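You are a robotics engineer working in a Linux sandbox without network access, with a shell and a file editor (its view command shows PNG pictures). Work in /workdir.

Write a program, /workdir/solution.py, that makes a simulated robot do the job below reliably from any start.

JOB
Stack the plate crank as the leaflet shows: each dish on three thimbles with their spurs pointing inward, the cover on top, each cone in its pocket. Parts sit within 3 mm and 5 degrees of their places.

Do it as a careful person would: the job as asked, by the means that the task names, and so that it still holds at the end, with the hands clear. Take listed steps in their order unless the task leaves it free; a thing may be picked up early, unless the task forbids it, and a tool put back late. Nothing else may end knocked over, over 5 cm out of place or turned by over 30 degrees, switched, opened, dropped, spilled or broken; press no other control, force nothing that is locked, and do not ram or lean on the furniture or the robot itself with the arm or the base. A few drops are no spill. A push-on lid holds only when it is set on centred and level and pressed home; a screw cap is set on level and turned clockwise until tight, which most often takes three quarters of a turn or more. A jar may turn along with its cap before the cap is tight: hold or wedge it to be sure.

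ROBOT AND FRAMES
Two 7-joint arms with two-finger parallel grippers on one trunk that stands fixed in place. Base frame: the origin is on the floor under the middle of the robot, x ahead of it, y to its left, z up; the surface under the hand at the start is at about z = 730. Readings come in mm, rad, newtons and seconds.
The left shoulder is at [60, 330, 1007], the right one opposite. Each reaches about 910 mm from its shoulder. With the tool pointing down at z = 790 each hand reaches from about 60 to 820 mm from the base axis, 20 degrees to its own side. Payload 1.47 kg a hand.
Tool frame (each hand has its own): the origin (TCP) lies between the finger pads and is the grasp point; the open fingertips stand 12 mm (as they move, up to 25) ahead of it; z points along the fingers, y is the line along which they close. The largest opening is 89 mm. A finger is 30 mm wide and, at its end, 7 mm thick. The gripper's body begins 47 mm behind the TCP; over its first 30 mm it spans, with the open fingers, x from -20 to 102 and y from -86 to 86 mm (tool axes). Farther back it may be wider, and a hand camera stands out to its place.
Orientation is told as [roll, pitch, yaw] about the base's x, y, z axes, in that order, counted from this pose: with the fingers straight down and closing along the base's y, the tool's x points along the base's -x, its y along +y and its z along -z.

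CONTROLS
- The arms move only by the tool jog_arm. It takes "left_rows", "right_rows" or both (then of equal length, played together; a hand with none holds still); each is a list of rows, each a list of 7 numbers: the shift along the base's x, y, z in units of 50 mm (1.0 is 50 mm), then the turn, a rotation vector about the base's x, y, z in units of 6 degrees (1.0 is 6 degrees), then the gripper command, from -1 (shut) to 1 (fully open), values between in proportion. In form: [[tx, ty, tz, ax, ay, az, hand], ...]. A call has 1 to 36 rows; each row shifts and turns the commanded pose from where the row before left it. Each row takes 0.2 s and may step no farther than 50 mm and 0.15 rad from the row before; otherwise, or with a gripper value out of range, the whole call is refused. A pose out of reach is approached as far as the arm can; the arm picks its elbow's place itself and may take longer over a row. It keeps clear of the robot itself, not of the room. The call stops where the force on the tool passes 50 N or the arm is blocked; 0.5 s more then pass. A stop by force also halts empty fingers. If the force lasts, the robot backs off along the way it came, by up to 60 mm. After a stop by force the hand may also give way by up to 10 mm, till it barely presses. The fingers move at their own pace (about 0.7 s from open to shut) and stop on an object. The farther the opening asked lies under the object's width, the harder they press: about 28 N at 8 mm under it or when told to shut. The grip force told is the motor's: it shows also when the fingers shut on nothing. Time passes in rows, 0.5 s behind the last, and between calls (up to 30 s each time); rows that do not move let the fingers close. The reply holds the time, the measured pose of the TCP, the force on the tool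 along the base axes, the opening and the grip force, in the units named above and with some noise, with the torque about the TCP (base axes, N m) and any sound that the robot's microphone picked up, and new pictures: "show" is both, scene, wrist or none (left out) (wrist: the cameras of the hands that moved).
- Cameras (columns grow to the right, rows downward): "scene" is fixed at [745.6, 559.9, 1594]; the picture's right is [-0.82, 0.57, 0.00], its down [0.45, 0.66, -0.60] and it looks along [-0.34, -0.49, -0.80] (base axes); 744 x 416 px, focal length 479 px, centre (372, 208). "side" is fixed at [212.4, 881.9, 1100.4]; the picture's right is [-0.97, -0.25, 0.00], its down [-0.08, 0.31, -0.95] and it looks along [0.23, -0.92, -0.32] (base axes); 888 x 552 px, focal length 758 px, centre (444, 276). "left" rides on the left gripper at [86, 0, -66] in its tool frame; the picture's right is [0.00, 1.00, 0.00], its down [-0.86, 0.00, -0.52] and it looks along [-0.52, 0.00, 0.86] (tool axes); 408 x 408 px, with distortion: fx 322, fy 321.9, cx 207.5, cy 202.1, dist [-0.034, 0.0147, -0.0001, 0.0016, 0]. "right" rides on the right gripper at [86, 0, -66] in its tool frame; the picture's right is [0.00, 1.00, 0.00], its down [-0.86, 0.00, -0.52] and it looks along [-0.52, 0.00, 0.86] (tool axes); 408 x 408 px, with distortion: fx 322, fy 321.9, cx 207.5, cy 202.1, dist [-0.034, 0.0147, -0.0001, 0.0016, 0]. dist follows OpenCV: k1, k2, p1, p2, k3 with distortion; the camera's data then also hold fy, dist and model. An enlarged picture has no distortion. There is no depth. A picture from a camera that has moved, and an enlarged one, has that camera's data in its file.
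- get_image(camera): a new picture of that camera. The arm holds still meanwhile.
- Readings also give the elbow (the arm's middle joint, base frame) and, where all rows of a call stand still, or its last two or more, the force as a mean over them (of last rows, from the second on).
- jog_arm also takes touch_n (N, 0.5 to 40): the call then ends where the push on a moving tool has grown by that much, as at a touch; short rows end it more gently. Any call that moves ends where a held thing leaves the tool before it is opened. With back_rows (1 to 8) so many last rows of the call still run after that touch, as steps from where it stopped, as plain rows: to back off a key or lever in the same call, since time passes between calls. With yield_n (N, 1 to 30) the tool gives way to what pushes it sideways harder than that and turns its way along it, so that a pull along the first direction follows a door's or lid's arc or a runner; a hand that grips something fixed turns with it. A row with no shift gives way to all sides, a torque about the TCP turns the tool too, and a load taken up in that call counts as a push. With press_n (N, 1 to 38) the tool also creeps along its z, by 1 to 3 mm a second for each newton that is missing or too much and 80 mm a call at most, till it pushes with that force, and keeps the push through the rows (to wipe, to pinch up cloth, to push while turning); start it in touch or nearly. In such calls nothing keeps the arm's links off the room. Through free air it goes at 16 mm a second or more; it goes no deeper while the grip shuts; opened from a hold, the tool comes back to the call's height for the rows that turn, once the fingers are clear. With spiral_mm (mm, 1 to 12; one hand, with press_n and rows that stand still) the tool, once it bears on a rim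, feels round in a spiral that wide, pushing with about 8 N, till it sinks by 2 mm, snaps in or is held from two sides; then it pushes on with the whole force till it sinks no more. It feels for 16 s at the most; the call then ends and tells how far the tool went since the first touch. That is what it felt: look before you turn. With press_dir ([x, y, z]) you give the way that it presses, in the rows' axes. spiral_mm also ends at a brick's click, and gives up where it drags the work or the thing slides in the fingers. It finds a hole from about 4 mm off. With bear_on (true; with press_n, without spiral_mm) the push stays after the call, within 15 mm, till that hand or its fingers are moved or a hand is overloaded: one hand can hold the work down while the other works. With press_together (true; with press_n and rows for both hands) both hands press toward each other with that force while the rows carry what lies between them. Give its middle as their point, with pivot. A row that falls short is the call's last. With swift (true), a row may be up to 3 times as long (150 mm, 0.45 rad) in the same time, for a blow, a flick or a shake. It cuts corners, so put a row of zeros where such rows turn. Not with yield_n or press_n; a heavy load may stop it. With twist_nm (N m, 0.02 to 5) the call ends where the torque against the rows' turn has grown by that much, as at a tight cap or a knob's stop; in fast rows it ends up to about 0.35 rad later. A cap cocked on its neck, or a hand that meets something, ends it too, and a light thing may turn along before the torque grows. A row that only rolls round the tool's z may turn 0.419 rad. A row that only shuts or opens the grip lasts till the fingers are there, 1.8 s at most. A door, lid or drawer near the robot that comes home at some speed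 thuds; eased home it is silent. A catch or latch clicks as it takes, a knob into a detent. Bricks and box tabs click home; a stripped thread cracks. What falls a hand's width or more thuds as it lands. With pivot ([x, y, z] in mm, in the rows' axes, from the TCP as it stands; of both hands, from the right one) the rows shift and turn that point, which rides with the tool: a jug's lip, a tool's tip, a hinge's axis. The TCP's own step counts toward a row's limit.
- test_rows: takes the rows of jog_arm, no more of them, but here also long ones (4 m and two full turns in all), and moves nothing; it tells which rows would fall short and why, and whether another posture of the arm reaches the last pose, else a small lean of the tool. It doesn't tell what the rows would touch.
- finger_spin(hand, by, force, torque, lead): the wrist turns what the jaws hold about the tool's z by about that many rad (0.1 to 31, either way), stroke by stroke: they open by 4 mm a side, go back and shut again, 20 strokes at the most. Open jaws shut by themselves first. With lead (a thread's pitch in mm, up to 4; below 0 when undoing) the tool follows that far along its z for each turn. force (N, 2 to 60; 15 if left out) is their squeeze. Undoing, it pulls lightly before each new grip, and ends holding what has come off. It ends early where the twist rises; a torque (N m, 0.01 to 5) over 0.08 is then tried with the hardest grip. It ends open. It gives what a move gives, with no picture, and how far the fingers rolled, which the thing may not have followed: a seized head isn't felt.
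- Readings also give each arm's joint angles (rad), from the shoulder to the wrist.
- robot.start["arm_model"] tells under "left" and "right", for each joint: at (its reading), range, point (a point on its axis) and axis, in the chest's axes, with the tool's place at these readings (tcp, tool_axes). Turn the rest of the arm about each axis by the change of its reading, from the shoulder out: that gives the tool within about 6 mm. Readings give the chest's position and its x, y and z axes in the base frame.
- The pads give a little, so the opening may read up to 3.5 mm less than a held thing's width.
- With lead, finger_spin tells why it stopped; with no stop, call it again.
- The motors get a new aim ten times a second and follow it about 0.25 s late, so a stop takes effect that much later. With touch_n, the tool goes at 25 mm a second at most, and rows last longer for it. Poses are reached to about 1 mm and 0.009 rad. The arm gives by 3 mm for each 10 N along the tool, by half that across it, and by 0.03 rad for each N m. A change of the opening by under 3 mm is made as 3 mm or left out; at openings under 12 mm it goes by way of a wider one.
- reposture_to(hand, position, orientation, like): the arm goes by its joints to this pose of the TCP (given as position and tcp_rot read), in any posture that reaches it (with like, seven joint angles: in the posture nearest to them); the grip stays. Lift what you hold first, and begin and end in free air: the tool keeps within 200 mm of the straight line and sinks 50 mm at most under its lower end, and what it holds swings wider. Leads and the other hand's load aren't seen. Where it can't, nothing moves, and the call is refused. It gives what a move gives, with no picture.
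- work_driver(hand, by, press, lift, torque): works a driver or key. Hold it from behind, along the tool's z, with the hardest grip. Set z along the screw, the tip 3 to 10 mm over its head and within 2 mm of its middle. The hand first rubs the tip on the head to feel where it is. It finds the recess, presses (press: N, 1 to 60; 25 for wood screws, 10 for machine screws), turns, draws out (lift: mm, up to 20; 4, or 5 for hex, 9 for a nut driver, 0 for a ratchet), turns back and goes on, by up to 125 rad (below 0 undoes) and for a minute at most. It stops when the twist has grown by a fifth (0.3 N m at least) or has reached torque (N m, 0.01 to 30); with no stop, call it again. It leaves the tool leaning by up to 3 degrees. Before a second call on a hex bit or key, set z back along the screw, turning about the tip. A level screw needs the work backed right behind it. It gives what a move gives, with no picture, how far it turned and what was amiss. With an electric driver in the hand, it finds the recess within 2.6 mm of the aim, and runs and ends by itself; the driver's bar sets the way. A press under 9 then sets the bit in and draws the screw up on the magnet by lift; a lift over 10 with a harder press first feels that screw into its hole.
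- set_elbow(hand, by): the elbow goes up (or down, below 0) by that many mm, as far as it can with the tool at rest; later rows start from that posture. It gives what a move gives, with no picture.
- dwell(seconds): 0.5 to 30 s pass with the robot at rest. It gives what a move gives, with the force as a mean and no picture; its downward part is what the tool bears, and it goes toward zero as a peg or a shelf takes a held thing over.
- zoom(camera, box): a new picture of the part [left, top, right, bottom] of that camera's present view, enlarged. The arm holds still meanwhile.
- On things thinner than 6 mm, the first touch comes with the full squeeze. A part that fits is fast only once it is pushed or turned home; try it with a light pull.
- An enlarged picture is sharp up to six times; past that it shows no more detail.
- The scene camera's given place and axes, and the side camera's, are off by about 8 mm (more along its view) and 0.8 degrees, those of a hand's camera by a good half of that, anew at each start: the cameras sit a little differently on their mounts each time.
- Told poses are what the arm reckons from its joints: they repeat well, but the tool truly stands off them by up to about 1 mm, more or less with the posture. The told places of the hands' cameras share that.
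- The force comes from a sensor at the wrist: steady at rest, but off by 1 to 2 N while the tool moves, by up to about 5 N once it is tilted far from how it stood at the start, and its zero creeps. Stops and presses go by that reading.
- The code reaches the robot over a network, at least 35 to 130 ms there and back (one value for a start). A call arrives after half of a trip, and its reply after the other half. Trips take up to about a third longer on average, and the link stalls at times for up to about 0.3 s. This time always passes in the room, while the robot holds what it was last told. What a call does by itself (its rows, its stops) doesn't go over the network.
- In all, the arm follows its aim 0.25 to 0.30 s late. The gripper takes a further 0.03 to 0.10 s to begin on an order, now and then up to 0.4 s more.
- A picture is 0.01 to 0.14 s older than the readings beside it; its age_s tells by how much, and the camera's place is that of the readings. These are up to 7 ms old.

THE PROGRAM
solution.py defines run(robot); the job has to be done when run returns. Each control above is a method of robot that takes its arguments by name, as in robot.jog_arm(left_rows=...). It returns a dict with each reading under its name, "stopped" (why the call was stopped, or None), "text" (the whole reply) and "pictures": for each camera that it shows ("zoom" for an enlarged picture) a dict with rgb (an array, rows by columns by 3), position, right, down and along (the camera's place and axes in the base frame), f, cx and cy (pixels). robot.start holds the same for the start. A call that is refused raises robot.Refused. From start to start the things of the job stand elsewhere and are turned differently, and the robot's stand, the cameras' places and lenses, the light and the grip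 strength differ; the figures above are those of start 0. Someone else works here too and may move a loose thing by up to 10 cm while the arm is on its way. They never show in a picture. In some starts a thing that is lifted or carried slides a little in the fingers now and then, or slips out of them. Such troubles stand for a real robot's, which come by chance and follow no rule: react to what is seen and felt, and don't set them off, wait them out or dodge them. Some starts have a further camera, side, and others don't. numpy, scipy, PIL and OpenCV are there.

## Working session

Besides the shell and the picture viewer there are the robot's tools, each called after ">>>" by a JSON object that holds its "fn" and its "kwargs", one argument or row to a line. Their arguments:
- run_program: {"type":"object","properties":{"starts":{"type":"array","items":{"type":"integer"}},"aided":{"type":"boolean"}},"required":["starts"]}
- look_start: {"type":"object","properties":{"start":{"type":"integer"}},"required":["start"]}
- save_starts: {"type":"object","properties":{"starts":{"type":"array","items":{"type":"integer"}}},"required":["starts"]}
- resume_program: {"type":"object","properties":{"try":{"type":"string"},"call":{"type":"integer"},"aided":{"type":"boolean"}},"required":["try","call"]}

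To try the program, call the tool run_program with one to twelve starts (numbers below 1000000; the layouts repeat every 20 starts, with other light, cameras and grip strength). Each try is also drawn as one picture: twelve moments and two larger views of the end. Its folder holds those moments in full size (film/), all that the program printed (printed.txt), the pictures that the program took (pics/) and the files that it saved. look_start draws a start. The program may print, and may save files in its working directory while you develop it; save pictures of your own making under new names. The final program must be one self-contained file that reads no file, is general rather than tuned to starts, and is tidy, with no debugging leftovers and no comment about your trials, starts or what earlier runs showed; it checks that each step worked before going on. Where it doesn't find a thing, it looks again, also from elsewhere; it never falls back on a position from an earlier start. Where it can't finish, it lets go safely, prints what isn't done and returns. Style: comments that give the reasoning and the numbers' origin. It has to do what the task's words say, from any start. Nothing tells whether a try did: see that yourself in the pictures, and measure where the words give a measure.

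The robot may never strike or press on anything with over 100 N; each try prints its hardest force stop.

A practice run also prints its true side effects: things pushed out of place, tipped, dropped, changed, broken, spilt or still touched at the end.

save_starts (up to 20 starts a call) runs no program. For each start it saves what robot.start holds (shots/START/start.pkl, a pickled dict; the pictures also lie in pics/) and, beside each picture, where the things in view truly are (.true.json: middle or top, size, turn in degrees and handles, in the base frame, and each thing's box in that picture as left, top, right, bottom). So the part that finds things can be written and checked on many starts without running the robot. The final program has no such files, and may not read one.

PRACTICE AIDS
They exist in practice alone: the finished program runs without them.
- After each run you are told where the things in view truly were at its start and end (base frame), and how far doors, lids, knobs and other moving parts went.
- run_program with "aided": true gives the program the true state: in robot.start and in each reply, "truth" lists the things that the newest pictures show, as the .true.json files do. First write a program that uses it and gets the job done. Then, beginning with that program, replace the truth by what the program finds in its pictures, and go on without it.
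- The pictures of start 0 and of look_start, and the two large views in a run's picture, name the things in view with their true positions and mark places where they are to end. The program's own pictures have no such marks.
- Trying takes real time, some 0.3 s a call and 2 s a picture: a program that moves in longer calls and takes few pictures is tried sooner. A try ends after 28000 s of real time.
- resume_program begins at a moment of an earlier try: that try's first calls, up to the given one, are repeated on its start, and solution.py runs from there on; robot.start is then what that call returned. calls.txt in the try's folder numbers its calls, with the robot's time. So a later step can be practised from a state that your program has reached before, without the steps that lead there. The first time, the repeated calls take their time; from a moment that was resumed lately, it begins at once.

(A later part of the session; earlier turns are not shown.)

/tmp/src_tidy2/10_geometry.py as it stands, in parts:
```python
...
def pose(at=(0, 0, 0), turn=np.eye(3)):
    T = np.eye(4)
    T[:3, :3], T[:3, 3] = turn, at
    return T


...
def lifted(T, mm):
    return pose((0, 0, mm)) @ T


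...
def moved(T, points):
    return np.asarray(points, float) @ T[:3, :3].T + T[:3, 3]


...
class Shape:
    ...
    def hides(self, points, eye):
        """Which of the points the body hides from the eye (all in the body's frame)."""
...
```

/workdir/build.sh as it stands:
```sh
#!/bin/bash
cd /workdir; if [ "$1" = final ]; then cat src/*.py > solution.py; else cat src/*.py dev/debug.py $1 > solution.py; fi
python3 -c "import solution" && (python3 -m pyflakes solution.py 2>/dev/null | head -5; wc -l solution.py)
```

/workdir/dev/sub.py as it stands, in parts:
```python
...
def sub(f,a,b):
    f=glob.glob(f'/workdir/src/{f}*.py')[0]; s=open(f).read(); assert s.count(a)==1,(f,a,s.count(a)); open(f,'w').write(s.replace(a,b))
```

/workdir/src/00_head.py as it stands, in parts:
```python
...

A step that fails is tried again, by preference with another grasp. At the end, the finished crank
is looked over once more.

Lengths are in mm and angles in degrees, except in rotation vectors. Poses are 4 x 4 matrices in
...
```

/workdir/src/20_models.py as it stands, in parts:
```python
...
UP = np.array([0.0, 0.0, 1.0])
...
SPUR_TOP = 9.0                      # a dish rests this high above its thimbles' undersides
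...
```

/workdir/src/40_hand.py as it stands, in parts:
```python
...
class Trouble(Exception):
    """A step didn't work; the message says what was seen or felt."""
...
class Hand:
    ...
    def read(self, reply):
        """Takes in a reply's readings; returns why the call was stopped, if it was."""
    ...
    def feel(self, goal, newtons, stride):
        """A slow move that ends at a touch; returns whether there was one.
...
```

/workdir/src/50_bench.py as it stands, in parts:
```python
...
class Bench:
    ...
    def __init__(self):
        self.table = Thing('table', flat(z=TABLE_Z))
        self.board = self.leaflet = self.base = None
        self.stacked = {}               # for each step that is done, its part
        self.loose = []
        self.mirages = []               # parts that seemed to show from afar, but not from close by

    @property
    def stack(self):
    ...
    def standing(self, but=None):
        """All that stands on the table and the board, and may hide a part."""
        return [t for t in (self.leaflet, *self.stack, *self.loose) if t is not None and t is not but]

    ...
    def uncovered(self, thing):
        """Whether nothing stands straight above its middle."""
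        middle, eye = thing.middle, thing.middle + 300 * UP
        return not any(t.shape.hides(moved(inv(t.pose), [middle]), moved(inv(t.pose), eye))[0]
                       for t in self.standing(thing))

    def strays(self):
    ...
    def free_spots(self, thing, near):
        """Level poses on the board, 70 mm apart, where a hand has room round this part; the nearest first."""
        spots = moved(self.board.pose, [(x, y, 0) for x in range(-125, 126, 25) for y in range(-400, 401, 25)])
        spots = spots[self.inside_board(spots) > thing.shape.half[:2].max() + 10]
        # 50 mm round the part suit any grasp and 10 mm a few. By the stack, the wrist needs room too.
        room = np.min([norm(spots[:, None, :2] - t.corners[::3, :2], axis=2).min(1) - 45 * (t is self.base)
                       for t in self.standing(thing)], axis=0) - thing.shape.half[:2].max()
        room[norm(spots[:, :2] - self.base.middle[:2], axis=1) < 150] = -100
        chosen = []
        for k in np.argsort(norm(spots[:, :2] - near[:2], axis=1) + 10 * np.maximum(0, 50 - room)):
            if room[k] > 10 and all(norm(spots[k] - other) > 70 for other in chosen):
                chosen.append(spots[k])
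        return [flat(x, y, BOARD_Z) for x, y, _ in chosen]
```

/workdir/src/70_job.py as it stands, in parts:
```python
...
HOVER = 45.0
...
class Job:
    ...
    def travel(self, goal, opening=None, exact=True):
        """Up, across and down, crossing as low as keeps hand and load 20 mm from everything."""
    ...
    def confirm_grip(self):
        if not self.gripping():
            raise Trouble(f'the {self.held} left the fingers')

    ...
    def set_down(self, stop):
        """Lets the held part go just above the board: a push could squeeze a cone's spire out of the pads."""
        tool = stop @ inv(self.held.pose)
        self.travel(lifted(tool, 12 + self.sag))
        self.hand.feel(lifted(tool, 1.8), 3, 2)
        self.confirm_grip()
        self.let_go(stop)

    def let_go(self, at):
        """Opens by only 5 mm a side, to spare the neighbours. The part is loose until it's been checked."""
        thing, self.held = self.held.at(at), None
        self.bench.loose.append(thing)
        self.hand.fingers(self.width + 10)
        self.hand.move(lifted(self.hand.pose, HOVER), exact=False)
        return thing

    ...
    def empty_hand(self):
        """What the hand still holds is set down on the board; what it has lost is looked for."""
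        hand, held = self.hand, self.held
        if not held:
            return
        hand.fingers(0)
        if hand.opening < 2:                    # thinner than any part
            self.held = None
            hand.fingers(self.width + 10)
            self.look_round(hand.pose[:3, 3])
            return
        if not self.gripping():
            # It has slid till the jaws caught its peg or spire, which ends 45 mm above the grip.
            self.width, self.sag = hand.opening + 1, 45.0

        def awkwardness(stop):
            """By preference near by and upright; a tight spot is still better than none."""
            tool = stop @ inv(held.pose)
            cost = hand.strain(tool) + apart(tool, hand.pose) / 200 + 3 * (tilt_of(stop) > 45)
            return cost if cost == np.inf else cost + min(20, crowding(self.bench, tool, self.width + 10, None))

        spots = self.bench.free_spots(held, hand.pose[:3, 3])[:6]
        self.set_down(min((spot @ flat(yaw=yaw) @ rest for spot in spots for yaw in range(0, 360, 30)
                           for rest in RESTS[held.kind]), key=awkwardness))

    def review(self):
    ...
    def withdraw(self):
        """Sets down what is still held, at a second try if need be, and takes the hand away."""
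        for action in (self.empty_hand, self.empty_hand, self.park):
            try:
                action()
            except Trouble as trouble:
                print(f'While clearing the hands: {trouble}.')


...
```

```bash
cd /workdir; cat dev/debug.py; cat dev/drops.py; cat /tmp/h1.py; cat dev/endm.py; cat dev/dropm.py; cat dev/sub.py; ls dev
```

```text
# ======== development hooks ========
import pickle, sys, time, builtins
_LOG=[]; _VIEWS=[]; _T=[0.0]; _TRUTH=[None]; _N=[0]; _OUT=[]
def _d(*a): _OUT.append(f'[{_N[0]} {_T[0]:.0f}s] '+' '.join(str(x) for x in a))
_print=print
def print(*a): _print(f'[{_N[0]}]',*a); _d('!!',*a)
def _ps(T): return f'({T[0,3]:.1f},{T[1,3]:.1f},{T[2,3]:.1f}) y{yaw_of(T):.1f} t{tilt_of(T):.1f}'
def _st(s): return f'd({s[0]:.1f},{s[1]:.1f},{s[2]:.1f}|'+','.join(f'{a:.1f}' for a in np.degrees(s[3:]))+')'
class _Robot:
    def __init__(s,r): s._r=r; s.start=r.start; s.Refused=r.Refused
    def __getattr__(s,n):
        f=getattr(s._r,n)
        def g(**k):
            r=f(**k); _N[0]+=1; _T[0]=r.get('time_s',_T[0])
            if r.get('truth'): _TRUTH[0]=r['truth']
            if r.get('stopped') and 'spiral_mm' not in k and ('touch_n' not in k or 'touch' not in r['stopped']): _d('STOP',r['stopped'],[(r[h+'_position'],r[h+'_opening']) for h in('left','right') if h+'_rows' in k])
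            if 'spiral_mm' in k: _d('SPIRAL',r['text'][r['text'].find('right_elbow'):].replace('\n',' ')[35:400])
            for key in r:
                if 'sound' in key or 'heard' in key: _d('SOUND',key,r[key])
                if 'fall short' in key: _d('short',str(r[key])[:170])
            return r
        return g
def _wrap(cls,name,after):
    f=getattr(cls,name) if cls else globals()[name]
    def g(*a,**k):
        t=time.process_time(); r=f(*a,**k); after(r,time.process_time()-t,*a,**k); return r
    setattr(cls,name,g) if cls else globals().__setitem__(name,g)
def _look(v,t,h,*a,**k):
    v.n=len(_VIEWS); _VIEWS.append(dict(call=_N[0],f=v.f,centre=v.centre,told_tool=v.told_tool,opening=h.opening,side=h.side,mount=h.mount,told_mount=h.told_mount,offset=h.offset,cast=h.cast,truth=_TRUTH[0]))
_wrap(Hand,'look',_look)
def _bf(r,t,thing,starts,views,spread,others,*a,**k):
    who=sys._getframe(2).f_code.co_name; _d(' ',who,f'v{views[0].n}',thing,f'q{r:.2f}',_ps(thing.pose),_st(np.kron(np.eye(2),(a[1] if len(a)>1 else np.eye(3)).T)@step_between(starts[0],thing.pose)),f'n{len(starts)}')
    _LOG.append((who,views[0].n,r,[(thing.kind,thing.pose)],[(o.kind,o.pose) for o in others],starts[0]))
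_wrap(None,'best_fit',_bf)
_fit=fit
def fit(things,views,spread,others=(),*a,**k):
    p=things[0].pose; r=_fit(things,views,spread,others,*a,**k); who=sys._getframe(1).f_code.co_name
    if who in('measure_stack','calibrate','<genexpr>','find_one','weigh'):
        if who in('measure_stack','calibrate') or who=='find_one' and r[0]>.45: _d(' ',who,f'v{views[0].n}',things[0],f'q{r[0]:.2f} L{r[1]:.0f}',_ps(things[0].pose),_st(step_between(p,things[0].pose)))
        if who=='measure_stack': _LOG.append((who,views[0].n,r[0],[(o.kind,o.pose) for o in things],[(o.kind,o.pose) for o in others],p))
    return r
_wrap(Hand,'feel',lambda r,t,h,goal,n,s,**k:_d('  feel',r,_st(step_between(goal,h.pose)),h.force,h.opening))
_wrap(Hand,'fingers',lambda r,t,h,o:_d('  fingers',o,h.opening,h.force))
def _plan(m,t,job,thing,goals,placing,chk=True):
    if not chk: return
    if m: _d('plan',thing,_ps(thing.pose),m.hand.side,f'cost {m.cost:.1f} to {_ps(m.goal)} L{np.degrees(norm(yaw_and_lean(m.start@m.grasp.tool)[1])):.0f}/{np.degrees(norm(yaw_and_lean(m.goal@m.grasp.tool)[1])):.0f} w{m.grasp.width} az{wrap(yaw_and_lean(m.grasp.tool)[0]-180):.0f} lean{np.degrees(np.arcsin(m.grasp.tool[2,0])):.0f} at{m.grasp.tool[:3,3].round()} tw {m.hand.twist(m.start@m.grasp.tool):.0f}/{m.hand.twist(m.goal@m.grasp.tool):.0f} {t:.1f}s')
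    else: _d('plan',thing,_ps(thing.pose),'NONE',f'{t:.1f}s')
_wrap(Job,'plan',_plan)
_wrap(Bench,'take_stock',lambda r,t,b,*a,**k:_d('stock',f'{t:.0f}s',', '.join(f'{x} {x.pose[:3,3].round()}'+(f' t{tilt_of(x.pose):.0f}' if tilt_of(x.pose)>2 else '') for x in b.loose)))
_JOB=[]
_wrap(Job,'__init__',lambda r,t,j,*a:_JOB.append(j))
_run=run
def run(robot):
    try: _run(_Robot(robot))
    finally:
        j=_JOB[0]; open('debug.txt','w').write('\n'.join(_OUT)+'\n')
        pickle.dump(dict(log=_LOG,views=_VIEWS,things=[(t.kind,t.colour,t.pose) for t in [j.bench.board]+j.bench.standing() if t]),open('debug.pkl','wb'))
_wrap(Hand,'press_down',lambda r,t,h,n,s:_d('  press',s.round(1),h.pose[:3,3].round(1),h.force,h.opening))
def _ease(r,t,j,tool,u):
    _d('  eased',j.held,_st(step_between(tool,j.hand.pose)))
_wrap(Job,'ease_in',_ease)

# ======== development only: drops on the way, with the hand moving ========
_all=list(leaflet_steps())
_rng=np.random.default_rng(SEED if 'SEED' in globals() else 0)
FAULTS=[]; _F={}; _ARM=[None]
_ds=Job.do_step
def _truth(job):
    t=_TRUTH[0] or []
    t=t if isinstance(t,list) else t.get('things',[])
    b=job.bench.base.pose
    out=[]
    for o in t:
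        c=moved(inv(b),o['centre'])
        if 'dish' in o['name'] or 'thimble' in o['name'] and norm(c[:2])<130:
            out.append(f"{o['name'][-4:]}({c[0]:.0f},{c[1]:.0f},{c[2]:.0f})"+(f"t{o['tilt']:.0f}" if o['tilt']>2 else '')+(f"y{wrap(o['yaw']+90-yaw_of(b),120):.0f}" if 'thimble' in o['name'] else ''))
    _d('  TRUTH',' '.join(out))
def _do(job,w):
    global FAULTS
    FAULTS=_F.setdefault(w,DROPS(job,w)); _d('#### step',w,FAULTS); r=_ds(job,w); _truth(job); return r
Job.do_step=_do
_put=Job.put
def _fput(job,goal):
    if FAULTS: _ARM[0]=(job,FAULTS.pop(0),goal@inv(job.held.pose))
    try: return _put(job,goal)
    finally: _ARM[0]=None
Job.put=_fput
_jog=Hand.jog
def _fjog(h,rows,**k):
    if _ARM[0]:
        job,d,tool=_ARM[0]; at=h.aim[:3,3]+50*np.cumsum(np.array(rows)[:,:3],0)
        hit=np.flatnonzero(norm(at[:,:2]-tool[:2,3],axis=1)<d)
        if len(hit):
            _ARM[0]=None; h.set_command(job.width+12)
            rows=[r if i<=hit[0] else r[:6]+[h.command] for i,r in enumerate(rows+[[0.]*7])][:hit[0]+2]
            _jog(h,rows); h.fingers(0); raise Trouble(f'{job.held} dropped on purpose {d:.0f}')
    return _jog(h,rows,**k)
Hand.jog=_fjog
_wrap(Job,'look_round',lambda r,t,j,*a:_truth(j))
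_wrap(Job,'review',lambda r,t,j,*a:(_d('reviewed',f'{t:.0f}s'),_truth(j)))
def DROPS(job,w):
    import random
    rng=random.Random(int(abs(job.right.told_mount[0,3])*1e3)+int(w.pose[2,3])*7+int(abs(job.bench.base.pose[0,3])*1e3))
    return [rng.uniform(5,150) for _ in range(1)] if w.kind in('dish','cover') else []
"""montage of the last pictures of runs: python3 dev/endm.py out.png n run..."""
import sys, glob, cv2, numpy as np
out, n, runs = sys.argv[1], int(sys.argv[2]), sys.argv[3:]
rows = []
for r in runs:
    fs = sorted(glob.glob(f'{r}/pics/*_zoom.png'), key=lambda f: int(f.split('/')[-1].split('_')[0]))[-n:]
    ims = []
    for f in fs:
        im = cv2.resize(cv2.imread(f), (400, 400), interpolation=cv2.INTER_AREA)
        cv2.putText(im, r.split('/')[-1] + ' ' + f.split('/')[-1][:3], (4, 16), 0, 0.5, (0, 255, 255), 1)
        ims.append(im)
    while len(ims) % 4: ims.append(np.zeros_like(ims[0]))
    rows += [np.hstack(ims[i:i + 4]) for i in range(0, len(ims), 4)]
cv2.imwrite(out, np.vstack(rows))
"""montage of the look_round views after each drop: python3 dev/dropm.py run..."""
import sys,re; exec(open('/workdir/dev/lib.py').read().split("if __name__")[0])
ims=[]
for run in sys.argv[1:]:
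    d=load(run); txt=open(d['dir']+'/debug.txt').read().split('\n')
    for i,l in enumerate(txt):
        if 'on purpose' in l:
            n=int(l[1:].split()[0]); vs=[k for k,v in enumerate(d['views']) if v['call']>n]
            whole=[k for k in vs if d['views'][k]['f']<700]
            k=whole[1] if len(whole)>1 and d['views'][whole[1]]['call']<n+16 else vs[0]
            im=np.array(Image.open(d['pics'][k]).convert('RGB')); h=im.shape[0]
            if k in whole: im=im[h//10:h*8//10,h*15//100:h*85//100]
            im=cv2.resize(im,(400,400),interpolation=cv2.INTER_AREA); cv2.putText(im,f'{run[-3:]} {n} v{k} '+l.split('again: ')[1].replace('dropped on purpose',''),(4,14),0,.5,(255,255,0),1); ims.append(im)
            tr=[m for m in txt[i:i+12] if 'TRUTH' in m]; print(run,l[:70],'\n   ',tr[0].split('TRUTH')[1] if tr else '')
mont(ims,5)
import glob
def sub(f,a,b):
    f=glob.glob(f'/workdir/src/{f}*.py')[0]; s=open(f).read(); assert s.count(a)==1,(f,a,s.count(a)); open(f,'w').write(s.replace(a,b))
debug.py
dropm.py
drops.py
ease.py
endm.py
explib.py
explibq.py
f.sh
faults.py
fit2.py
fit3.py
fitdims.py
hand.py
leaf.py
lib.py
mkres.py
ml.py
mz.py
ortho.py
sub.py
survey_run.py
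t1.py
t10.py
t11.py
t12.py
t13.py
t2.py
t20.py
t3.py
t4.py
t5.py
t6.py
t7.py
t8.py
t9.py
```

```bash
cd /workdir; cp -r src /tmp/src_rec1; cat > /tmp/e.py <<'EOF'
exec(open('dev/sub.py').read())
sub('70','''        tool = stop @ inv(self.held.pose)
        self.travel(lifted(tool, 12 + self.sag))
        self.hand.feel(lifted(tool, 1.8), 3, 2)
        self.confirm_grip()
        self.let_go(stop)
''','''        tool = stop @ inv(self.held.pose)
        self.bench.bad_spots.append(stop[:3, 3])        # until it has worked
        self.travel(lifted(tool, HOVER + self.sag))
        if self.hand.feel(lifted(tool, 8 + self.sag), 6, 5):
            raise Trouble(f'the {self.held} met something above the board')
        self.hand.feel(lifted(tool, 1.8), 3, 2)
        self.confirm_grip()
        self.bench.bad_spots.pop()
        self.let_go(stop)
''')
sub('50','''but not from close by
''','''but not from close by
        self.bad_spots = []             # where a part couldn't be set down
''')
sub('50','''            if room[k] > 10 and all(norm(spots[k] - other) > 70 for other in chosen):
''','''            if room[k] > 10 and all(norm((spots[k] - other)[:2]) > 70 for other in chosen + self.bad_spots):
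''')
sub('50','''        """Whether nothing stands straight above its middle."""
        middle, eye = thing.middle, thing.middle + 300 * UP
        return not any(t.shape.hides(moved(inv(t.pose), [middle]), moved(inv(t.pose), eye))[0]
                       for t in self.standing(thing))
''','''        """Whether nothing stands above its axis, nor above where a thimble has its spur."""
        points, eye = moved(thing.pose, [(0, 0, SPUR_TOP), (20, 0, SPUR_TOP)]), thing.middle + 1000 * UP
        return not any(t.shape.hides(moved(inv(t.pose), points), moved(inv(t.pose), eye)).any()
                       for t in self.standing(thing))
''')
sub('70','''        spots = self.bench.free_spots(held, hand.pose[:3, 3])[:6]
''','''        spots = self.bench.free_spots(held, hand.pose[:3, 3])[:6]
        if not spots:
            raise Trouble(f'the board has no room for the {held}')
''')
sub('70','''        """Sets down what is still held, at a second try if need be, and takes the hand away."""
        for action in (self.empty_hand, self.empty_hand, self.park):
''','''        """Sets down what is still held, trying other spots if need be, and takes the hand away."""
        for action in [self.empty_hand] * 4 + [self.park]:
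''')
sub('00','''A step that fails is tried again, by preference with another grasp. At the end, the finished crank
is looked over once more.
''','''A step that fails is tried again, by preference with another grasp. After each mishap, and once
more at the end, the stack is looked over: what has fallen onto it is taken off, and what has been
knocked is set anew.
''')
EOF
python3 /tmp/e.py && ./build.sh; cat dev/faults.py | head -80
```

```text
1923 solution.py

# ======== development only: provoked faults ========
_all=list(leaflet_steps())
FAULTS=[]
def leaflet_steps():
    for k,f in PLAN:
        FAULTS[:]=[]; t=_all[k]
        if t.kind=='cover': t=t.at(flat(z=PLATE_TOP+TIER))
        t.faults=list(f); yield t
_ds=Job.do_step
def _do(job,w): FAULTS[:]=w.faults; _d('#### step',w,w.faults); return _ds(job,w)
Job.do_step=_do
_put=Job.put
def _fput(job,goal):
    if not FAULTS: return _put(job,goal)
    f=FAULTS.pop(0); h=job.hand
    if f[0]=='drop':   # ('drop', share of the way, extra tilt)
        tool=lifted(goal@inv(job.held.pose),HOVER); a=lifted(h.pose,tool[2,3]-h.pose[2,3]+10); h.move(a)
        mid=h.path(h.aim,lifted(tool,10),[f[1]])[0]; mid=mid@pose(turn=about('y',f[2])); h.move(mid,exact=False); h.fingers(job.width+20); h.fingers(0); raise Trouble('dropped on purpose')
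    if f[0]=='slip':   # ('slip', height, dx): aim, then let go from there
        seat,tool=job.aim(goal); h.move(pose((f[2],0,0))@lifted(tool,f[1])); h.fingers(job.width+8); h.fingers(0); raise Trouble('slipped on purpose')
    if f[0]=='catch':   # ('catch', height): let it stand on the board, grip it higher up, and lift
        h.move(lifted(h.pose,-24)); h.fingers(job.width+8); h.move(lifted(h.pose,f[1])); h.fingers(0); h.move(lifted(h.pose,30)); raise Trouble('caught on purpose')
    if f[0]=='indish':
        at=job.bench.base.pose@flat(f[1],0,PLATE_TOP+SPUR_TOP+30); at[:3,:3]=goal[:3,:3]; job.travel(at@inv(job.held.pose)); h.fingers(job.width+8); h.move(lifted(h.pose,40)); h.fingers(0); raise Trouble('into the dish on purpose')
    if f[0]=='misset':
        return _put(job,goal@flat(f[1],0,0,f[2]))
Job.put=_fput
_do2=Job.do_step
def _do3(job,w):
    for f in [f for f in w.faults if f[0]=='shiftbase']:
        w.faults.remove(f); job.bench.move_stack(nudged(job.bench.base.pose,np.r_[f[1],f[2],0,0,0,np.radians(f[3])]))
    return _do2(job,w)
Job.do_step=_do3
```

>>> {"fn": "run_program", "kwargs": {
  "starts": [110,111,112,113,114,115,116,117,118,119,107,121],
  "aided": true
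}}

```text
start 110: the program ran to its end; ended at 733 s after 463 calls; force stops 0; side effects: none; picture: runs/038_start110/film.png
truly, at the start (base frame, mm): crank base middle [367.0, -41.0, 754.0], turned -91.0 degrees; kiln thimble middle [270.0, -215.0, 761.0], turned -25.0 degrees; kiln thimble middle [488.0, -154.0, 761.0], turned 168.0 degrees; kiln thimble middle [442.0, -174.0, 761.0], turned -165.0 degrees; glazed dish middle [267.0, 302.0, 750.0], turned 54.0 degrees; kiln thimble middle [273.0, -274.0, 761.0], turned 105.0 degrees; kiln thimble middle [332.0, -272.0, 761.0], turned 84.0 degrees; kiln thimble middle [470.0, -263.0, 761.0], turned 29.0 degrees; glazed dish middle [418.0, 148.0, 750.0], turned -91.0 degrees; kiln thimble middle [260.0, -365.0, 761.0], turned 28.0 degrees; kiln thimble middle [322.0, -393.0, 761.0], turned 70.0 degrees; kiln thimble middle [558.0, -329.0, 761.0], turned -128.0 degrees; glazed dish middle [293.0, 150.0, 750.0], turned -91.0 degrees; kiln thimble middle [395.0, -299.0, 761.0], turned 2.0 degrees; kiln thimble middle [562.0, -398.0, 761.0], turned -106.0 degrees; kiln thimble middle [433.0, -362.0, 761.0], turned 112.0 degrees
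truly, at the end (base frame, mm): crank base middle [367.0, -41.0, 754.0], turned -91.0 degrees; kiln thimble middle [358.0, 2.0, 777.0], turned -151.0 degrees; kiln thimble middle [430.0, -42.0, 777.0], turned 89.0 degrees; kiln thimble middle [357.0, -84.0, 777.0], turned -30.0 degrees; glazed dish middle [382.0, -40.0, 775.0], turned -125.0 degrees; kiln thimble middle [358.0, 2.0, 807.0], turned -151.0 degrees; kiln thimble middle [357.0, -83.0, 807.0], turned -30.0 degrees; kiln thimble middle [431.0, -42.0, 807.0], turned 89.0 degrees; glazed dish middle [382.0, -40.0, 805.0], turned -17.0 degrees; kiln thimble middle [358.0, -83.0, 867.0], turned -31.0 degrees; kiln thimble middle [431.0, -42.0, 867.0], turned 89.0 degrees; kiln thimble middle [358.0, 3.0, 837.0], turned -151.0 degrees; glazed dish middle [382.0, -41.0, 835.0], turned 179.0 degrees; kiln thimble middle [357.0, -83.0, 837.0], turned -30.0 degrees; kiln thimble middle [359.0, 2.0, 867.0], turned -150.0 degrees; kiln thimble middle [431.0, -42.0, 837.0], turned 89.0 degrees
[461] The crank is stacked.

start 111: the program ran to its end; ended at 775 s after 467 calls; force stops 0; side effects: none; picture: runs/038_start111/film.png
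truly, at the start (base frame, mm): crank base middle [551.0, -88.0, 754.0], turned 16.0 degrees; kiln thimble middle [444.0, -255.0, 761.0], turned 44.0 degrees; kiln thimble middle [506.0, -250.0, 761.0], turned 133.0 degrees; kiln thimble middle [563.0, -260.0, 761.0], turned -31.0 degrees; glazed dish middle [390.0, 294.0, 750.0], turned 133.0 degrees; kiln thimble middle [400.0, -176.0, 761.0], turned 167.0 degrees; kiln thimble middle [508.0, -323.0, 761.0], turned 144.0 degrees; kiln thimble middle [582.0, -321.0, 761.0], turned 131.0 degrees; glazed dish middle [560.0, 107.0, 750.0], turned -89.0 degrees; kiln thimble middle [460.0, -394.0, 761.0], turned 52.0 degrees; kiln thimble middle [535.0, -400.0, 761.0], turned 11.0 degrees; kiln thimble middle [690.0, -469.0, 761.0], turned -101.0 degrees; glazed dish middle [435.0, 104.0, 750.0], turned -89.0 degrees; kiln thimble middle [386.0, -346.0, 761.0], turned 103.0 degrees; kiln thimble middle [585.0, -412.0, 761.0], turned 127.0 degrees; kiln thimble middle [550.0, -493.0, 761.0], turned 164.0 degrees
truly, at the end (base frame, mm): crank base middle [551.0, -88.0, 754.0], turned 16.0 degrees; kiln thimble middle [595.0, -86.0, 807.0], turned 76.0 degrees; kiln thimble middle [534.0, -27.0, 777.0], turned -164.0 degrees; kiln thimble middle [513.0, -109.0, 777.0], turned -43.0 degrees; glazed dish middle [547.0, -74.0, 775.0], turned -46.0 degrees; kiln thimble middle [595.0, -86.0, 777.0], turned 76.0 degrees; kiln thimble middle [534.0, -27.0, 807.0], turned -163.0 degrees; kiln thimble middle [513.0, -109.0, 807.0], turned -43.0 degrees; glazed dish middle [548.0, -74.0, 805.0], turned 106.0 degrees; kiln thimble middle [514.0, -110.0, 837.0], turned -45.0 degrees; kiln thimble middle [535.0, -27.0, 837.0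], turned -163.0 degrees; kiln thimble middle [514.0, -109.0, 867.0], turned -44.0 degrees; glazed dish middle [548.0, -74.0, 835.0], turned -162.0 degrees; kiln thimble middle [595.0, -86.0, 837.0], turned 76.0 degrees; kiln thimble middle [595.0, -87.0, 867.0], turned 77.0 degrees; kiln thimble middle [535.0, -27.0, 867.0], turned -164.0 degrees
[465] The crank is stacked.

start 112: the program ran to its end; ended at 739 s after 463 calls; force stops 0; side effects: none; picture: runs/038_start112/film.png
truly, at the start (base frame, mm): crank base middle [336.0, -126.0, 754.0], turned -4.0 degrees; kiln thimble middle [276.0, -296.0, 761.0], turned 95.0 degrees; kiln thimble middle [354.0, -305.0, 761.0], turned -53.0 degrees; kiln thimble middle [447.0, -353.0, 761.0], turned 65.0 degrees; glazed dish middle [292.0, 251.0, 750.0], turned -92.0 degrees; kiln thimble middle [276.0, -369.0, 761.0], turned 106.0 degrees; kiln thimble middle [351.0, -373.0, 761.0], turned -92.0 degrees; kiln thimble middle [463.0, -254.0, 761.0], turned 96.0 degrees; glazed dish middle [543.0, 0.0, 750.0], turned 71.0 degrees; kiln thimble middle [234.0, -441.0, 761.0], turned 12.0 degrees; kiln thimble middle [383.0, -458.0, 761.0], turned 48.0 degrees; kiln thimble middle [462.0, -445.0, 761.0], turned 72.0 degrees; glazed dish middle [334.0, 55.0, 750.0], turned 89.0 degrees; kiln thimble middle [297.0, -527.0, 761.0], turned 49.0 degrees; kiln thimble middle [483.0, -534.0, 761.0], turned 3.0 degrees; kiln thimble middle [562.0, -400.0, 761.0], turned -88.0 degrees
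truly, at the end (base frame, mm): crank base middle [336.0, -126.0, 754.0], turned -4.0 degrees; kiln thimble middle [378.0, -139.0, 777.0], turned 56.0 degrees; kiln thimble middle [293.0, -134.0, 777.0], turned -63.0 degrees; kiln thimble middle [294.0, -134.0, 807.0], turned -64.0 degrees; glazed dish middle [337.0, -113.0, 775.0], turned -157.0 degrees; kiln thimble middle [378.0, -140.0, 807.0], turned 56.0 degrees; kiln thimble middle [341.0, -63.0, 807.0], turned 176.0 degrees; kiln thimble middle [340.0, -63.0, 777.0], turned 176.0 degrees; glazed dish middle [338.0, -112.0, 805.0], turned -53.0 degrees; kiln thimble middle [294.0, -134.0, 867.0], turned -65.0 degrees; kiln thimble middle [378.0, -139.0, 837.0], turned 56.0 degrees; kiln thimble middle [294.0, -134.0, 837.0], turned -64.0 degrees; glazed dish middle [338.0, -112.0, 835.0], turned 69.0 degrees; kiln thimble middle [379.0, -140.0, 867.0], turned 56.0 degrees; kiln thimble middle [340.0, -63.0, 867.0], turned 176.0 degrees; kiln thimble middle [341.0, -63.0, 837.0], turned 177.0 degrees
[460] The crank is stacked.

start 113: the program ran to its end; ended at 807 s after 485 calls; force stops 0; side effects: none; picture: runs/038_start113/film.png
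truly, at the start (base frame, mm): crank base middle [367.0, -135.0, 754.0], turned -90.0 degrees; kiln thimble middle [255.0, -262.0, 761.0], turned 1.0 degrees; kiln thimble middle [339.0, -262.0, 761.0], turned -149.0 degrees; kiln thimble middle [487.0, -146.0, 761.0], turned 178.0 degrees; glazed dish middle [260.0, 266.0, 750.0], turned -134.0 degrees; kiln thimble middle [276.0, -369.0, 761.0], turned 106.0 degrees; kiln thimble middle [433.0, -316.0, 761.0], turned 166.0 degrees; kiln thimble middle [303.0, -317.0, 761.0], turned -52.0 degrees; glazed dish middle [539.0, 40.0, 750.0], turned -111.0 degrees; kiln thimble middle [248.0, -438.0, 761.0], turned 128.0 degrees; kiln thimble middle [534.0, -445.0, 761.0], turned -27.0 degrees; kiln thimble middle [521.0, -523.0, 761.0], turned -173.0 degrees; glazed dish middle [293.0, 30.0, 750.0], turned -62.0 degrees; kiln thimble middle [245.0, -539.0, 761.0], turned 78.0 degrees; kiln thimble middle [313.0, -525.0, 761.0], turned -126.0 degrees; kiln thimble middle [389.0, -469.0, 761.0], turned -109.0 degrees
truly, at the end (base frame, mm): crank base middle [366.0, -134.0, 754.0], turned -90.0 degrees; kiln thimble middle [357.0, -91.0, 867.0], turned -149.0 degrees; kiln thimble middle [429.0, -134.0, 777.0], turned 89.0 degrees; kiln thimble middle [355.0, -176.0, 777.0], turned -30.0 degrees; glazed dish middle [380.0, -134.0, 775.0], turned -87.0 degrees; kiln thimble middle [429.0, -134.0, 807.0], turned 89.0 degrees; kiln thimble middle [356.0, -91.0, 777.0], turned -150.0 degrees; kiln thimble middle [356.0, -176.0, 807.0], turned -30.0 degrees; glazed dish middle [381.0, -134.0, 805.0], turned -51.0 degrees; kiln thimble middle [356.0, -91.0, 807.0], turned -150.0 degrees; kiln thimble middle [430.0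, -134.0, 837.0], turned 89.0 degrees; kiln thimble middle [357.0, -175.0, 867.0], turned -29.0 degrees; glazed dish middle [381.0, -133.0, 835.0], turned -105.0 degrees; kiln thimble middle [430.0, -134.0, 867.0], turned 90.0 degrees; kiln thimble middle [357.0, -92.0, 837.0], turned -150.0 degrees; kiln thimble middle [357.0, -176.0, 837.0], turned -30.0 degrees
[482] The crank is stacked.

start 114: the program ran to its end; ended at 747 s after 433 calls; force stops 0; side effects: none; picture: runs/038_start114/film.png
truly, at the start (base frame, mm): crank base middle [417.0, -35.0, 754.0], turned -90.0 degrees; kiln thimble middle [296.0, -151.0, 761.0], turned 172.0 degrees; kiln thimble middle [403.0, -201.0, 761.0], turned 132.0 degrees; kiln thimble middle [520.0, -203.0, 761.0], turned -40.0 degrees; glazed dish middle [340.0, 285.0, 750.0], turned -90.0 degrees; kiln thimble middle [372.0, -277.0, 761.0], turned -25.0 degrees; kiln thimble middle [512.0, -154.0, 761.0], turned -82.0 degrees; kiln thimble middle [478.0, -273.0, 761.0], turned 130.0 degrees; glazed dish middle [366.0, 152.0, 750.0], turned 52.0 degrees; kiln thimble middle [328.0, -395.0, 761.0], turned -40.0 degrees; kiln thimble middle [613.0, -371.0, 761.0], turned 12.0 degrees; kiln thimble middle [417.0, -354.0, 761.0], turned -36.0 degrees; glazed dish middle [591.0, 79.0, 750.0], turned 95.0 degrees; kiln thimble middle [469.0, -412.0, 761.0], turned 56.0 degrees; kiln thimble middle [409.0, -430.0, 761.0], turned -36.0 degrees; kiln thimble middle [555.0, -367.0, 761.0], turned 95.0 degrees
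truly, at the end (base frame, mm): crank base middle [417.0, -35.0, 754.0], turned -90.0 degrees; kiln thimble middle [407.0, 8.0, 777.0], turned -149.0 degrees; kiln thimble middle [407.0, -78.0, 777.0], turned -30.0 degrees; kiln thimble middle [411.0, -74.0, 807.0], turned -35.0 degrees; glazed dish middle [431.0, -35.0, 775.0], turned 88.0 degrees; kiln thimble middle [410.0, 7.0, 807.0], turned -145.0 degrees; kiln thimble middle [480.0, -34.0, 778.0], turned 90.0 degrees; kiln thimble middle [478.0, -216.0, 761.0], turned -156.0 degrees; glazed dish middle [434.0, -33.0, 800.0], turned 95.0 degrees; kiln thimble middle [328.0, -395.0, 761.0], turned -40.0 degrees; kiln thimble middle [613.0, -371.0, 761.0], turned 12.0 degrees; kiln thimble middle [414.0, -67.0, 836.0], turned -22.0 degrees; glazed dish middle [591.0, 79.0, 750.0], turned 95.0 degrees; kiln thimble middle [469.0, -412.0, 761.0], turned 56.0 degrees; kiln thimble middle [409.0, -430.0, 761.0], turned -36.0 degrees; kiln thimble middle [536.0, -159.0, 761.0], turned -88.0 degrees
[82] Trying again: the thimble isn't where it was seen.
[280] Trying again: the thimble sits 0.5 mm and 10.5 degrees off its place.
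[325] Trying again: the thimble met something above the board.
[339] The green dish has to be set anew.
[339] The thimble has to be set anew.
[430] Stopping: no green dish can be found. Not done: green dish, thimble, thimble, thimble, pink dish, thimble, thimble, thimble, white dish, cover, orange cone, yellow cone, purple cone

start 115: the program ran to its end; ended at 788 s after 472 calls; force stops 0; side effects: none; picture: runs/038_start115/film.png
truly, at the start (base frame, mm): crank base middle [467.0, -85.0, 754.0], turned -90.0 degrees; kiln thimble middle [352.0, -216.0, 761.0], turned -161.0 degrees; kiln thimble middle [491.0, -212.0, 761.0], turned 167.0 degrees; kiln thimble middle [561.0, -256.0, 761.0], turned 127.0 degrees; glazed dish middle [354.0, 234.0, 750.0], turned 82.0 degrees; kiln thimble middle [424.0, -206.0, 761.0], turned 90.0 degrees; kiln thimble middle [455.0, -324.0, 761.0], turned 143.0 degrees; kiln thimble middle [512.0, -327.0, 761.0], turned -50.0 degrees; glazed dish middle [515.0, 105.0, 750.0], turned -90.0 degrees; kiln thimble middle [508.0, -398.0, 761.0], turned -173.0 degrees; kiln thimble middle [582.0, -350.0, 761.0], turned 144.0 degrees; kiln thimble middle [643.0, -428.0, 761.0], turned -110.0 degrees; glazed dish middle [406.0, 97.0, 750.0], turned -89.0 degrees; kiln thimble middle [370.0, -452.0, 761.0], turned -167.0 degrees; kiln thimble middle [431.0, -478.0, 761.0], turned -9.0 degrees; kiln thimble middle [446.0, -422.0, 761.0], turned -3.0 degrees
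truly, at the end (base frame, mm): crank base middle [467.0, -85.0, 754.0], turned -90.0 degrees; kiln thimble middle [456.0, -42.0, 777.0], turned -149.0 degrees; kiln thimble middle [456.0, -127.0, 777.0], turned -29.0 degrees; kiln thimble middle [456.0, -128.0, 807.0], turned -30.0 degrees; glazed dish middle [481.0, -85.0, 775.0], turned 82.0 degrees; kiln thimble middle [530.0, -85.0, 777.0], turned 90.0 degrees; kiln thimble middle [427.0, -369.0, 761.0], turned 143.0 degrees; kiln thimble middle [530.0, -85.0, 808.0], turned 89.0 degrees; glazed dish middle [482.0, -85.0, 805.0], turned -76.0 degrees; kiln thimble middle [459.0, -126.0, 837.0], turned -35.0 degrees; kiln thimble middle [457.0, -42.0, 807.0], turned -150.0 degrees; kiln thimble middle [458.0, -44.0, 837.0], turned -150.0 degrees; glazed dish middle [480.0, -85.0, 830.0], turned -41.0 degrees; kiln thimble middle [370.0, -452.0, 761.0], turned -167.0 degrees; kiln thimble middle [431.0, -478.0, 761.0], turned -9.0 degrees; kiln thimble middle [558.0, -205.0, 761.0], turned -65.0 degrees
[181] Trying again: the thimble isn't where it was seen.
[335] Trying again: the thimble isn't where it was seen.
[372] The pink dish has to be set anew.
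[469] Stopping: no pink dish can be found. Not done: pink dish, thimble, thimble, thimble, white dish, cover, orange cone, yellow cone, purple cone

start 116: the program ran to its end; ended at 851 s after 523 calls; force stops 0; side effects: none; picture: runs/038_start116/film.png
truly, at the start (base frame, mm): crank base middle [391.0, 19.0, 754.0], turned 124.0 degrees; kiln thimble middle [270.0, -142.0, 761.0], turned 107.0 degrees; kiln thimble middle [360.0, -145.0, 761.0], turned 132.0 degrees; kiln thimble middle [434.0, -144.0, 761.0], turned 119.0 degrees; glazed dish middle [262.0, 407.0, 750.0], turned -78.0 degrees; kiln thimble middle [283.0, -213.0, 761.0], turned 106.0 degrees; kiln thimble middle [344.0, -221.0, 761.0], turned 113.0 degrees; kiln thimble middle [498.0, -153.0, 761.0], turned -117.0 degrees; glazed dish middle [424.0, 211.0, 750.0], turned -90.0 degrees; kiln thimble middle [283.0, -287.0, 761.0], turned 117.0 degrees; kiln thimble middle [334.0, -313.0, 761.0], turned -15.0 degrees; kiln thimble middle [409.0, -291.0, 761.0], turned 7.0 degrees; glazed dish middle [299.0, 211.0, 750.0], turned -90.0 degrees; kiln thimble middle [299.0, -380.0, 761.0], turned -133.0 degrees; kiln thimble middle [574.0, -281.0, 761.0], turned -105.0 degrees; kiln thimble middle [388.0, -368.0, 761.0], turned -15.0 degrees
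truly, at the end (base frame, mm): crank base middle [391.0, 19.0, 754.0], turned 124.0 degrees; kiln thimble middle [423.0, -10.0, 777.0], turned 64.0 degrees; kiln thimble middle [375.0, 60.0, 777.0], turned -175.0 degrees; kiln thimble middle [339.0, -17.0, 777.0], turned -56.0 degrees; glazed dish middle [379.0, 12.0, 775.0], turned -117.0 degrees; kiln thimble middle [374.0, 60.0, 867.0], turned -176.0 degrees; kiln thimble middle [339.0, -17.0, 807.0], turned -54.0 degrees; kiln thimble middle [375.0, 60.0, 807.0], turned -175.0 degrees; glazed dish middle [379.0, 12.0, 805.0], turned -148.0 degrees; kiln thimble middle [339.0, -16.0, 867.0], turned -52.0 degrees; kiln thimble middle [375.0, 61.0, 837.0], turned -175.0 degrees; kiln thimble middle [423.0, -9.0, 807.0], turned 63.0 degrees; glazed dish middle [378.0, 13.0, 835.0], turned -54.0 degrees; kiln thimble middle [423.0, -9.0, 837.0], turned 64.0 degrees; kiln thimble middle [423.0, -8.0, 867.0], turned 63.0 degrees; kiln thimble middle [339.0, -17.0, 837.0], turned -56.0 degrees
[326] The thimble stopped 3.6 mm above its seat; aiming again.
[490] The purple cone stopped 4.5 mm above its seat; aiming again.
[501] The purple cone stopped 5.2 mm above its seat; aiming again.
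[521] The crank is stacked.

start 117: the program ran to its end; ended at 818 s after 492 calls; force stops 0; side effects: none; picture: runs/038_start117/film.png
truly, at the start (base frame, mm): crank base middle [467.0, -35.0, 754.0], turned -90.0 degrees; kiln thimble middle [376.0, -196.0, 761.0], turned 95.0 degrees; kiln thimble middle [455.0, -188.0, 761.0], turned -148.0 degrees; kiln thimble middle [553.0, -213.0, 761.0], turned -105.0 degrees; glazed dish middle [344.0, 335.0, 750.0], turned 11.0 degrees; kiln thimble middle [601.0, -126.0, 761.0], turned -85.0 degrees; kiln thimble middle [455.0, -274.0, 761.0], turned 143.0 degrees; kiln thimble middle [512.0, -275.0, 761.0], turned -163.0 degrees; glazed dish middle [515.0, 155.0, 750.0], turned -90.0 degrees; kiln thimble middle [339.0, -301.0, 761.0], turned -22.0 degrees; kiln thimble middle [467.0, -377.0, 761.0], turned 59.0 degrees; kiln thimble middle [619.0, -444.0, 761.0], turned -88.0 degrees; glazed dish middle [381.0, 150.0, 750.0], turned -111.0 degrees; kiln thimble middle [422.0, -449.0, 761.0], turned 171.0 degrees; kiln thimble middle [670.0, -302.0, 761.0], turned -161.0 degrees; kiln thimble middle [418.0, -347.0, 761.0], turned 173.0 degrees
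truly, at the end (base frame, mm): crank base middle [467.0, -35.0, 754.0], turned -90.0 degrees; kiln thimble middle [457.0, 7.0, 777.0], turned -150.0 degrees; kiln thimble middle [531.0, -35.0, 777.0], turned 90.0 degrees; kiln thimble middle [456.0, -77.0, 807.0], turned -30.0 degrees; glazed dish middle [482.0, -35.0, 775.0], turned 9.0 degrees; kiln thimble middle [457.0, -77.0, 777.0], turned -30.0 degrees; kiln thimble middle [531.0, -35.0, 807.0], turned 91.0 degrees; kiln thimble middle [458.0, 7.0, 807.0], turned -150.0 degrees; glazed dish middle [482.0, -35.0, 805.0], turned -134.0 degrees; kiln thimble middle [531.0, -34.0, 837.0], turned 89.0 degrees; kiln thimble middle [457.0, -76.0, 867.0], turned -30.0 degrees; kiln thimble middle [458.0, 8.0, 867.0], turned -150.0 degrees; glazed dish middle [481.0, -35.0, 835.0], turned -22.0 degrees; kiln thimble middle [531.0, -34.0, 867.0], turned 90.0 degrees; kiln thimble middle [458.0, 8.0, 837.0], turned -150.0 degrees; kiln thimble middle [457.0, -76.0, 837.0], turned -30.0 degrees
[490] The crank is stacked.

start 118: the program ran to its end; ended at 997 s after 574 calls; force stops 0; side effects: none; picture: runs/038_start118/film.png
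truly, at the start (base frame, mm): crank base middle [516.0, 15.0, 754.0], turned -90.0 degrees; kiln thimble middle [397.0, 126.0, 761.0], turned 3.0 degrees; kiln thimble middle [518.0, -206.0, 761.0], turned 133.0 degrees; kiln thimble middle [415.0, -158.0, 761.0], turned 4.0 degrees; glazed dish middle [441.0, 357.0, 750.0], turned -19.0 degrees; kiln thimble middle [648.0, -107.0, 761.0], turned -66.0 degrees; kiln thimble middle [649.0, -8.0, 761.0], turned -77.0 degrees; kiln thimble middle [633.0, -222.0, 761.0], turned 58.0 degrees; glazed dish middle [686.0, 124.0, 750.0], turned 30.0 degrees; kiln thimble middle [410.0, -316.0, 761.0], turned -78.0 degrees; kiln thimble middle [457.0, -248.0, 761.0], turned 105.0 degrees; kiln thimble middle [616.0, -332.0, 761.0], turned 64.0 degrees; glazed dish middle [440.0, 205.0, 750.0], turned -90.0 degrees; kiln thimble middle [625.0, -387.0, 761.0], turned 174.0 degrees; kiln thimble middle [502.0, -365.0, 761.0], turned 115.0 degrees; kiln thimble middle [518.0, -265.0, 761.0], turned 46.0 degrees
truly, at the end (base frame, mm): crank base middle [517.0, 15.0, 754.0], turned -90.0 degrees; kiln thimble middle [507.0, 58.0, 777.0], turned -150.0 degrees; kiln thimble middle [579.0, 15.0, 807.0], turned 90.0 degrees; kiln thimble middle [507.0, -27.0, 807.0], turned -30.0 degrees; glazed dish middle [531.0, 16.0, 775.0], turned -33.0 degrees; kiln thimble middle [507.0, -27.0, 777.0], turned -30.0 degrees; kiln thimble middle [579.0, 15.0, 777.0], turned 90.0 degrees; kiln thimble middle [506.0, 58.0, 807.0], turned -150.0 degrees; glazed dish middle [531.0, 15.0, 805.0], turned -44.0 degrees; kiln thimble middle [507.0, 58.0, 837.0], turned -150.0 degrees; kiln thimble middle [507.0, -28.0, 837.0], turned -30.0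 degrees; kiln thimble middle [508.0, -28.0, 867.0], turned -30.0 degrees; glazed dish middle [531.0, 16.0, 835.0], turned -46.0 degrees; kiln thimble middle [507.0, 58.0, 867.0], turned -149.0 degrees; kiln thimble middle [580.0, 15.0, 867.0], turned 89.0 degrees; kiln thimble middle [580.0, 15.0, 837.0], turned 90.0 degrees
[82] Trying again: the thimble isn't where it was seen.
[245] Trying again: the thimble sits 0.7 mm and 5.4 degrees off its place.
[572] The crank is stacked.

start 119: the program ran to its end; ended at 766 s after 462 calls; force stops 0; side effects: none; picture: runs/038_start119/film.png
truly, at the start (base frame, mm): crank base middle [369.0, -137.0, 754.0], turned -89.0 degrees; kiln thimble middle [261.0, -317.0, 761.0], turned 126.0 degrees; kiln thimble middle [365.0, -272.0, 761.0], turned -91.0 degrees; kiln thimble middle [421.0, -329.0, 761.0], turned -59.0 degrees; glazed dish middle [308.0, 217.0, 750.0], turned 175.0 degrees; kiln thimble middle [281.0, -372.0, 761.0], turned 107.0 degrees; kiln thimble middle [357.0, -355.0, 761.0], turned 136.0 degrees; kiln thimble middle [470.0, -375.0, 761.0], turned -4.0 degrees; glazed dish middle [416.0, 54.0, 750.0], turned -89.0 degrees; kiln thimble middle [283.0, -446.0, 761.0], turned 118.0 degrees; kiln thimble middle [357.0, -443.0, 761.0], turned 105.0 degrees; kiln thimble middle [469.0, -444.0, 761.0], turned -153.0 degrees; glazed dish middle [293.0, 61.0, 750.0], turned -92.0 degrees; kiln thimble middle [284.0, -519.0, 761.0], turned 129.0 degrees; kiln thimble middle [354.0, -509.0, 761.0], turned 151.0 degrees; kiln thimble middle [458.0, -524.0, 761.0], turned -169.0 degrees
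truly, at the end (base frame, mm): crank base middle [369.0, -137.0, 754.0], turned -89.0 degrees; kiln thimble middle [359.0, -95.0, 777.0], turned -149.0 degrees; kiln thimble middle [360.0, -179.0, 777.0], turned -30.0 degrees; kiln thimble middle [433.0, -136.0, 777.0], turned 91.0 degrees; glazed dish middle [384.0, -136.0, 775.0], turned 10.0 degrees; kiln thimble middle [433.0, -135.0, 807.0], turned 91.0 degrees; kiln thimble middle [360.0, -179.0, 807.0], turned -29.0 degrees; kiln thimble middle [360.0, -94.0, 807.0], turned -150.0 degrees; glazed dish middle [384.0, -137.0, 805.0], turned -132.0 degrees; kiln thimble middle [360.0, -95.0, 837.0], turned -150.0 degrees; kiln thimble middle [360.0, -178.0, 837.0], turned -29.0 degrees; kiln thimble middle [433.0, -135.0, 837.0], turned 90.0 degrees; glazed dish middle [384.0, -137.0, 835.0], turned -108.0 degrees; kiln thimble middle [360.0, -94.0, 867.0], turned -149.0 degrees; kiln thimble middle [360.0, -179.0, 867.0], turned -29.0 degrees; kiln thimble middle [433.0, -136.0, 867.0], turned 91.0 degrees
[459] The crank is stacked.

start 107: the program ran to its end; ended at 850 s after 512 calls; force stops 0; side effects: none; picture: runs/038_start107/film.png
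truly, at the start (base frame, mm): crank base middle [542.0, -58.0, 754.0], turned -176.0 degrees; kiln thimble middle [403.0, -33.0, 761.0], turned 156.0 degrees; kiln thimble middle [359.0, -205.0, 761.0], turned 56.0 degrees; kiln thimble middle [426.0, -235.0, 761.0], turned 15.0 degrees; glazed dish middle [390.0, 235.0, 750.0], turned -90.0 degrees; kiln thimble middle [354.0, -97.0, 761.0], turned 4.0 degrees; kiln thimble middle [515.0, -243.0, 761.0], turned 91.0 degrees; kiln thimble middle [401.0, -143.0, 761.0], turned 173.0 degrees; glazed dish middle [515.0, 105.0, 750.0], turned -90.0 degrees; kiln thimble middle [381.0, -378.0, 761.0], turned 162.0 degrees; kiln thimble middle [491.0, -493.0, 761.0], turned 162.0 degrees; kiln thimble middle [654.0, -388.0, 761.0], turned 95.0 degrees; glazed dish middle [390.0, 105.0, 750.0], turned -90.0 degrees; kiln thimble middle [404.0, -481.0, 761.0], turned 178.0 degrees; kiln thimble middle [514.0, -346.0, 761.0], turned 18.0 degrees; kiln thimble middle [559.0, -433.0, 761.0], turned -160.0 degrees
truly, at the end (base frame, mm): crank base middle [542.0, -58.0, 754.0], turned -176.0 degrees; kiln thimble middle [500.0, -52.0, 777.0], turned -116.0 degrees; kiln thimble middle [585.0, -45.0, 807.0], turned 124.0 degrees; kiln thimble middle [548.0, -122.0, 807.0], turned 4.0 degrees; glazed dish middle [544.0, -73.0, 775.0], turned 154.0 degrees; kiln thimble middle [500.0, -52.0, 807.0], turned -115.0 degrees; kiln thimble middle [584.0, -45.0, 777.0], turned 125.0 degrees; kiln thimble middle [547.0, -122.0, 777.0], turned 4.0 degrees; glazed dish middle [544.0, -73.0, 805.0], turned -143.0 degrees; kiln thimble middle [585.0, -45.0, 837.0], turned 125.0 degrees; kiln thimble middle [548.0, -121.0, 867.0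], turned 5.0 degrees; kiln thimble middle [548.0, -122.0, 837.0], turned 3.0 degrees; glazed dish middle [544.0, -73.0, 835.0], turned -85.0 degrees; kiln thimble middle [585.0, -45.0, 867.0], turned 125.0 degrees; kiln thimble middle [500.0, -52.0, 837.0], turned -115.0 degrees; kiln thimble middle [500.0, -52.0, 867.0], turned -114.0 degrees
[452] Trying again: the yellow cone isn't where it was seen.
[510] The crank is stacked.

start 121: the program ran to its end; ended at 907 s after 553 calls; force stops 0; side effects: none; picture: runs/038_start121/film.png
truly, at the start (base frame, mm): crank base middle [376.0, 40.0, 754.0], turned 93.0 degrees; kiln thimble middle [245.0, -158.0, 761.0], turned 15.0 degrees; kiln thimble middle [383.0, -91.0, 761.0], turned -19.0 degrees; kiln thimble middle [266.0, -88.0, 761.0], turned 95.0 degrees; glazed dish middle [267.0, 408.0, 750.0], turned 108.0 degrees; kiln thimble middle [297.0, -219.0, 761.0], turned 39.0 degrees; kiln thimble middle [355.0, -224.0, 761.0], turned 143.0 degrees; kiln thimble middle [458.0, -222.0, 761.0], turned 43.0 degrees; glazed dish middle [415.0, 205.0, 750.0], turned -90.0 degrees; kiln thimble middle [277.0, -293.0, 761.0], turned 117.0 degrees; kiln thimble middle [366.0, -317.0, 761.0], turned 118.0 degrees; kiln thimble middle [475.0, -372.0, 761.0], turned 77.0 degrees; glazed dish middle [290.0, 205.0, 750.0], turned -90.0 degrees; kiln thimble middle [567.0, -304.0, 761.0], turned 158.0 degrees; kiln thimble middle [280.0, -383.0, 761.0], turned 134.0 degrees; kiln thimble middle [557.0, -389.0, 761.0], turned 78.0 degrees
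truly, at the end (base frame, mm): crank base middle [376.0, 40.0, 754.0], turned 92.0 degrees; kiln thimble middle [385.0, 82.0, 807.0], turned 153.0 degrees; kiln thimble middle [313.0, 37.0, 777.0], turned -88.0 degrees; kiln thimble middle [388.0, -2.0, 777.0], turned 33.0 degrees; glazed dish middle [361.0, 39.0, 775.0], turned -22.0 degrees; kiln thimble middle [384.0, 82.0, 777.0], turned 152.0 degrees; kiln thimble middle [313.0, 37.0, 807.0], turned -87.0 degrees; kiln thimble middle [389.0, -2.0, 807.0], turned 32.0 degrees; glazed dish middle [362.0, 40.0, 805.0], turned -26.0 degrees; kiln thimble middle [385.0, 82.0, 837.0], turned 153.0 degrees; kiln thimble middle [313.0, 38.0, 837.0], turned -86.0 degrees; kiln thimble middle [314.0, 38.0, 867.0], turned -87.0 degrees; glazed dish middle [362.0, 39.0, 835.0], turned -87.0 degrees; kiln thimble middle [389.0, -1.0, 837.0], turned 32.0 degrees; kiln thimble middle [385.0, 82.0, 867.0], turned 152.0 degrees; kiln thimble middle [390.0, -1.0, 867.0], turned 32.0 degrees
[82] Trying again: the thimble isn't where it was seen.
[205] Trying again: the left hand ended 31 mm from its goal without a touch.
[551] The crank is stacked.
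```

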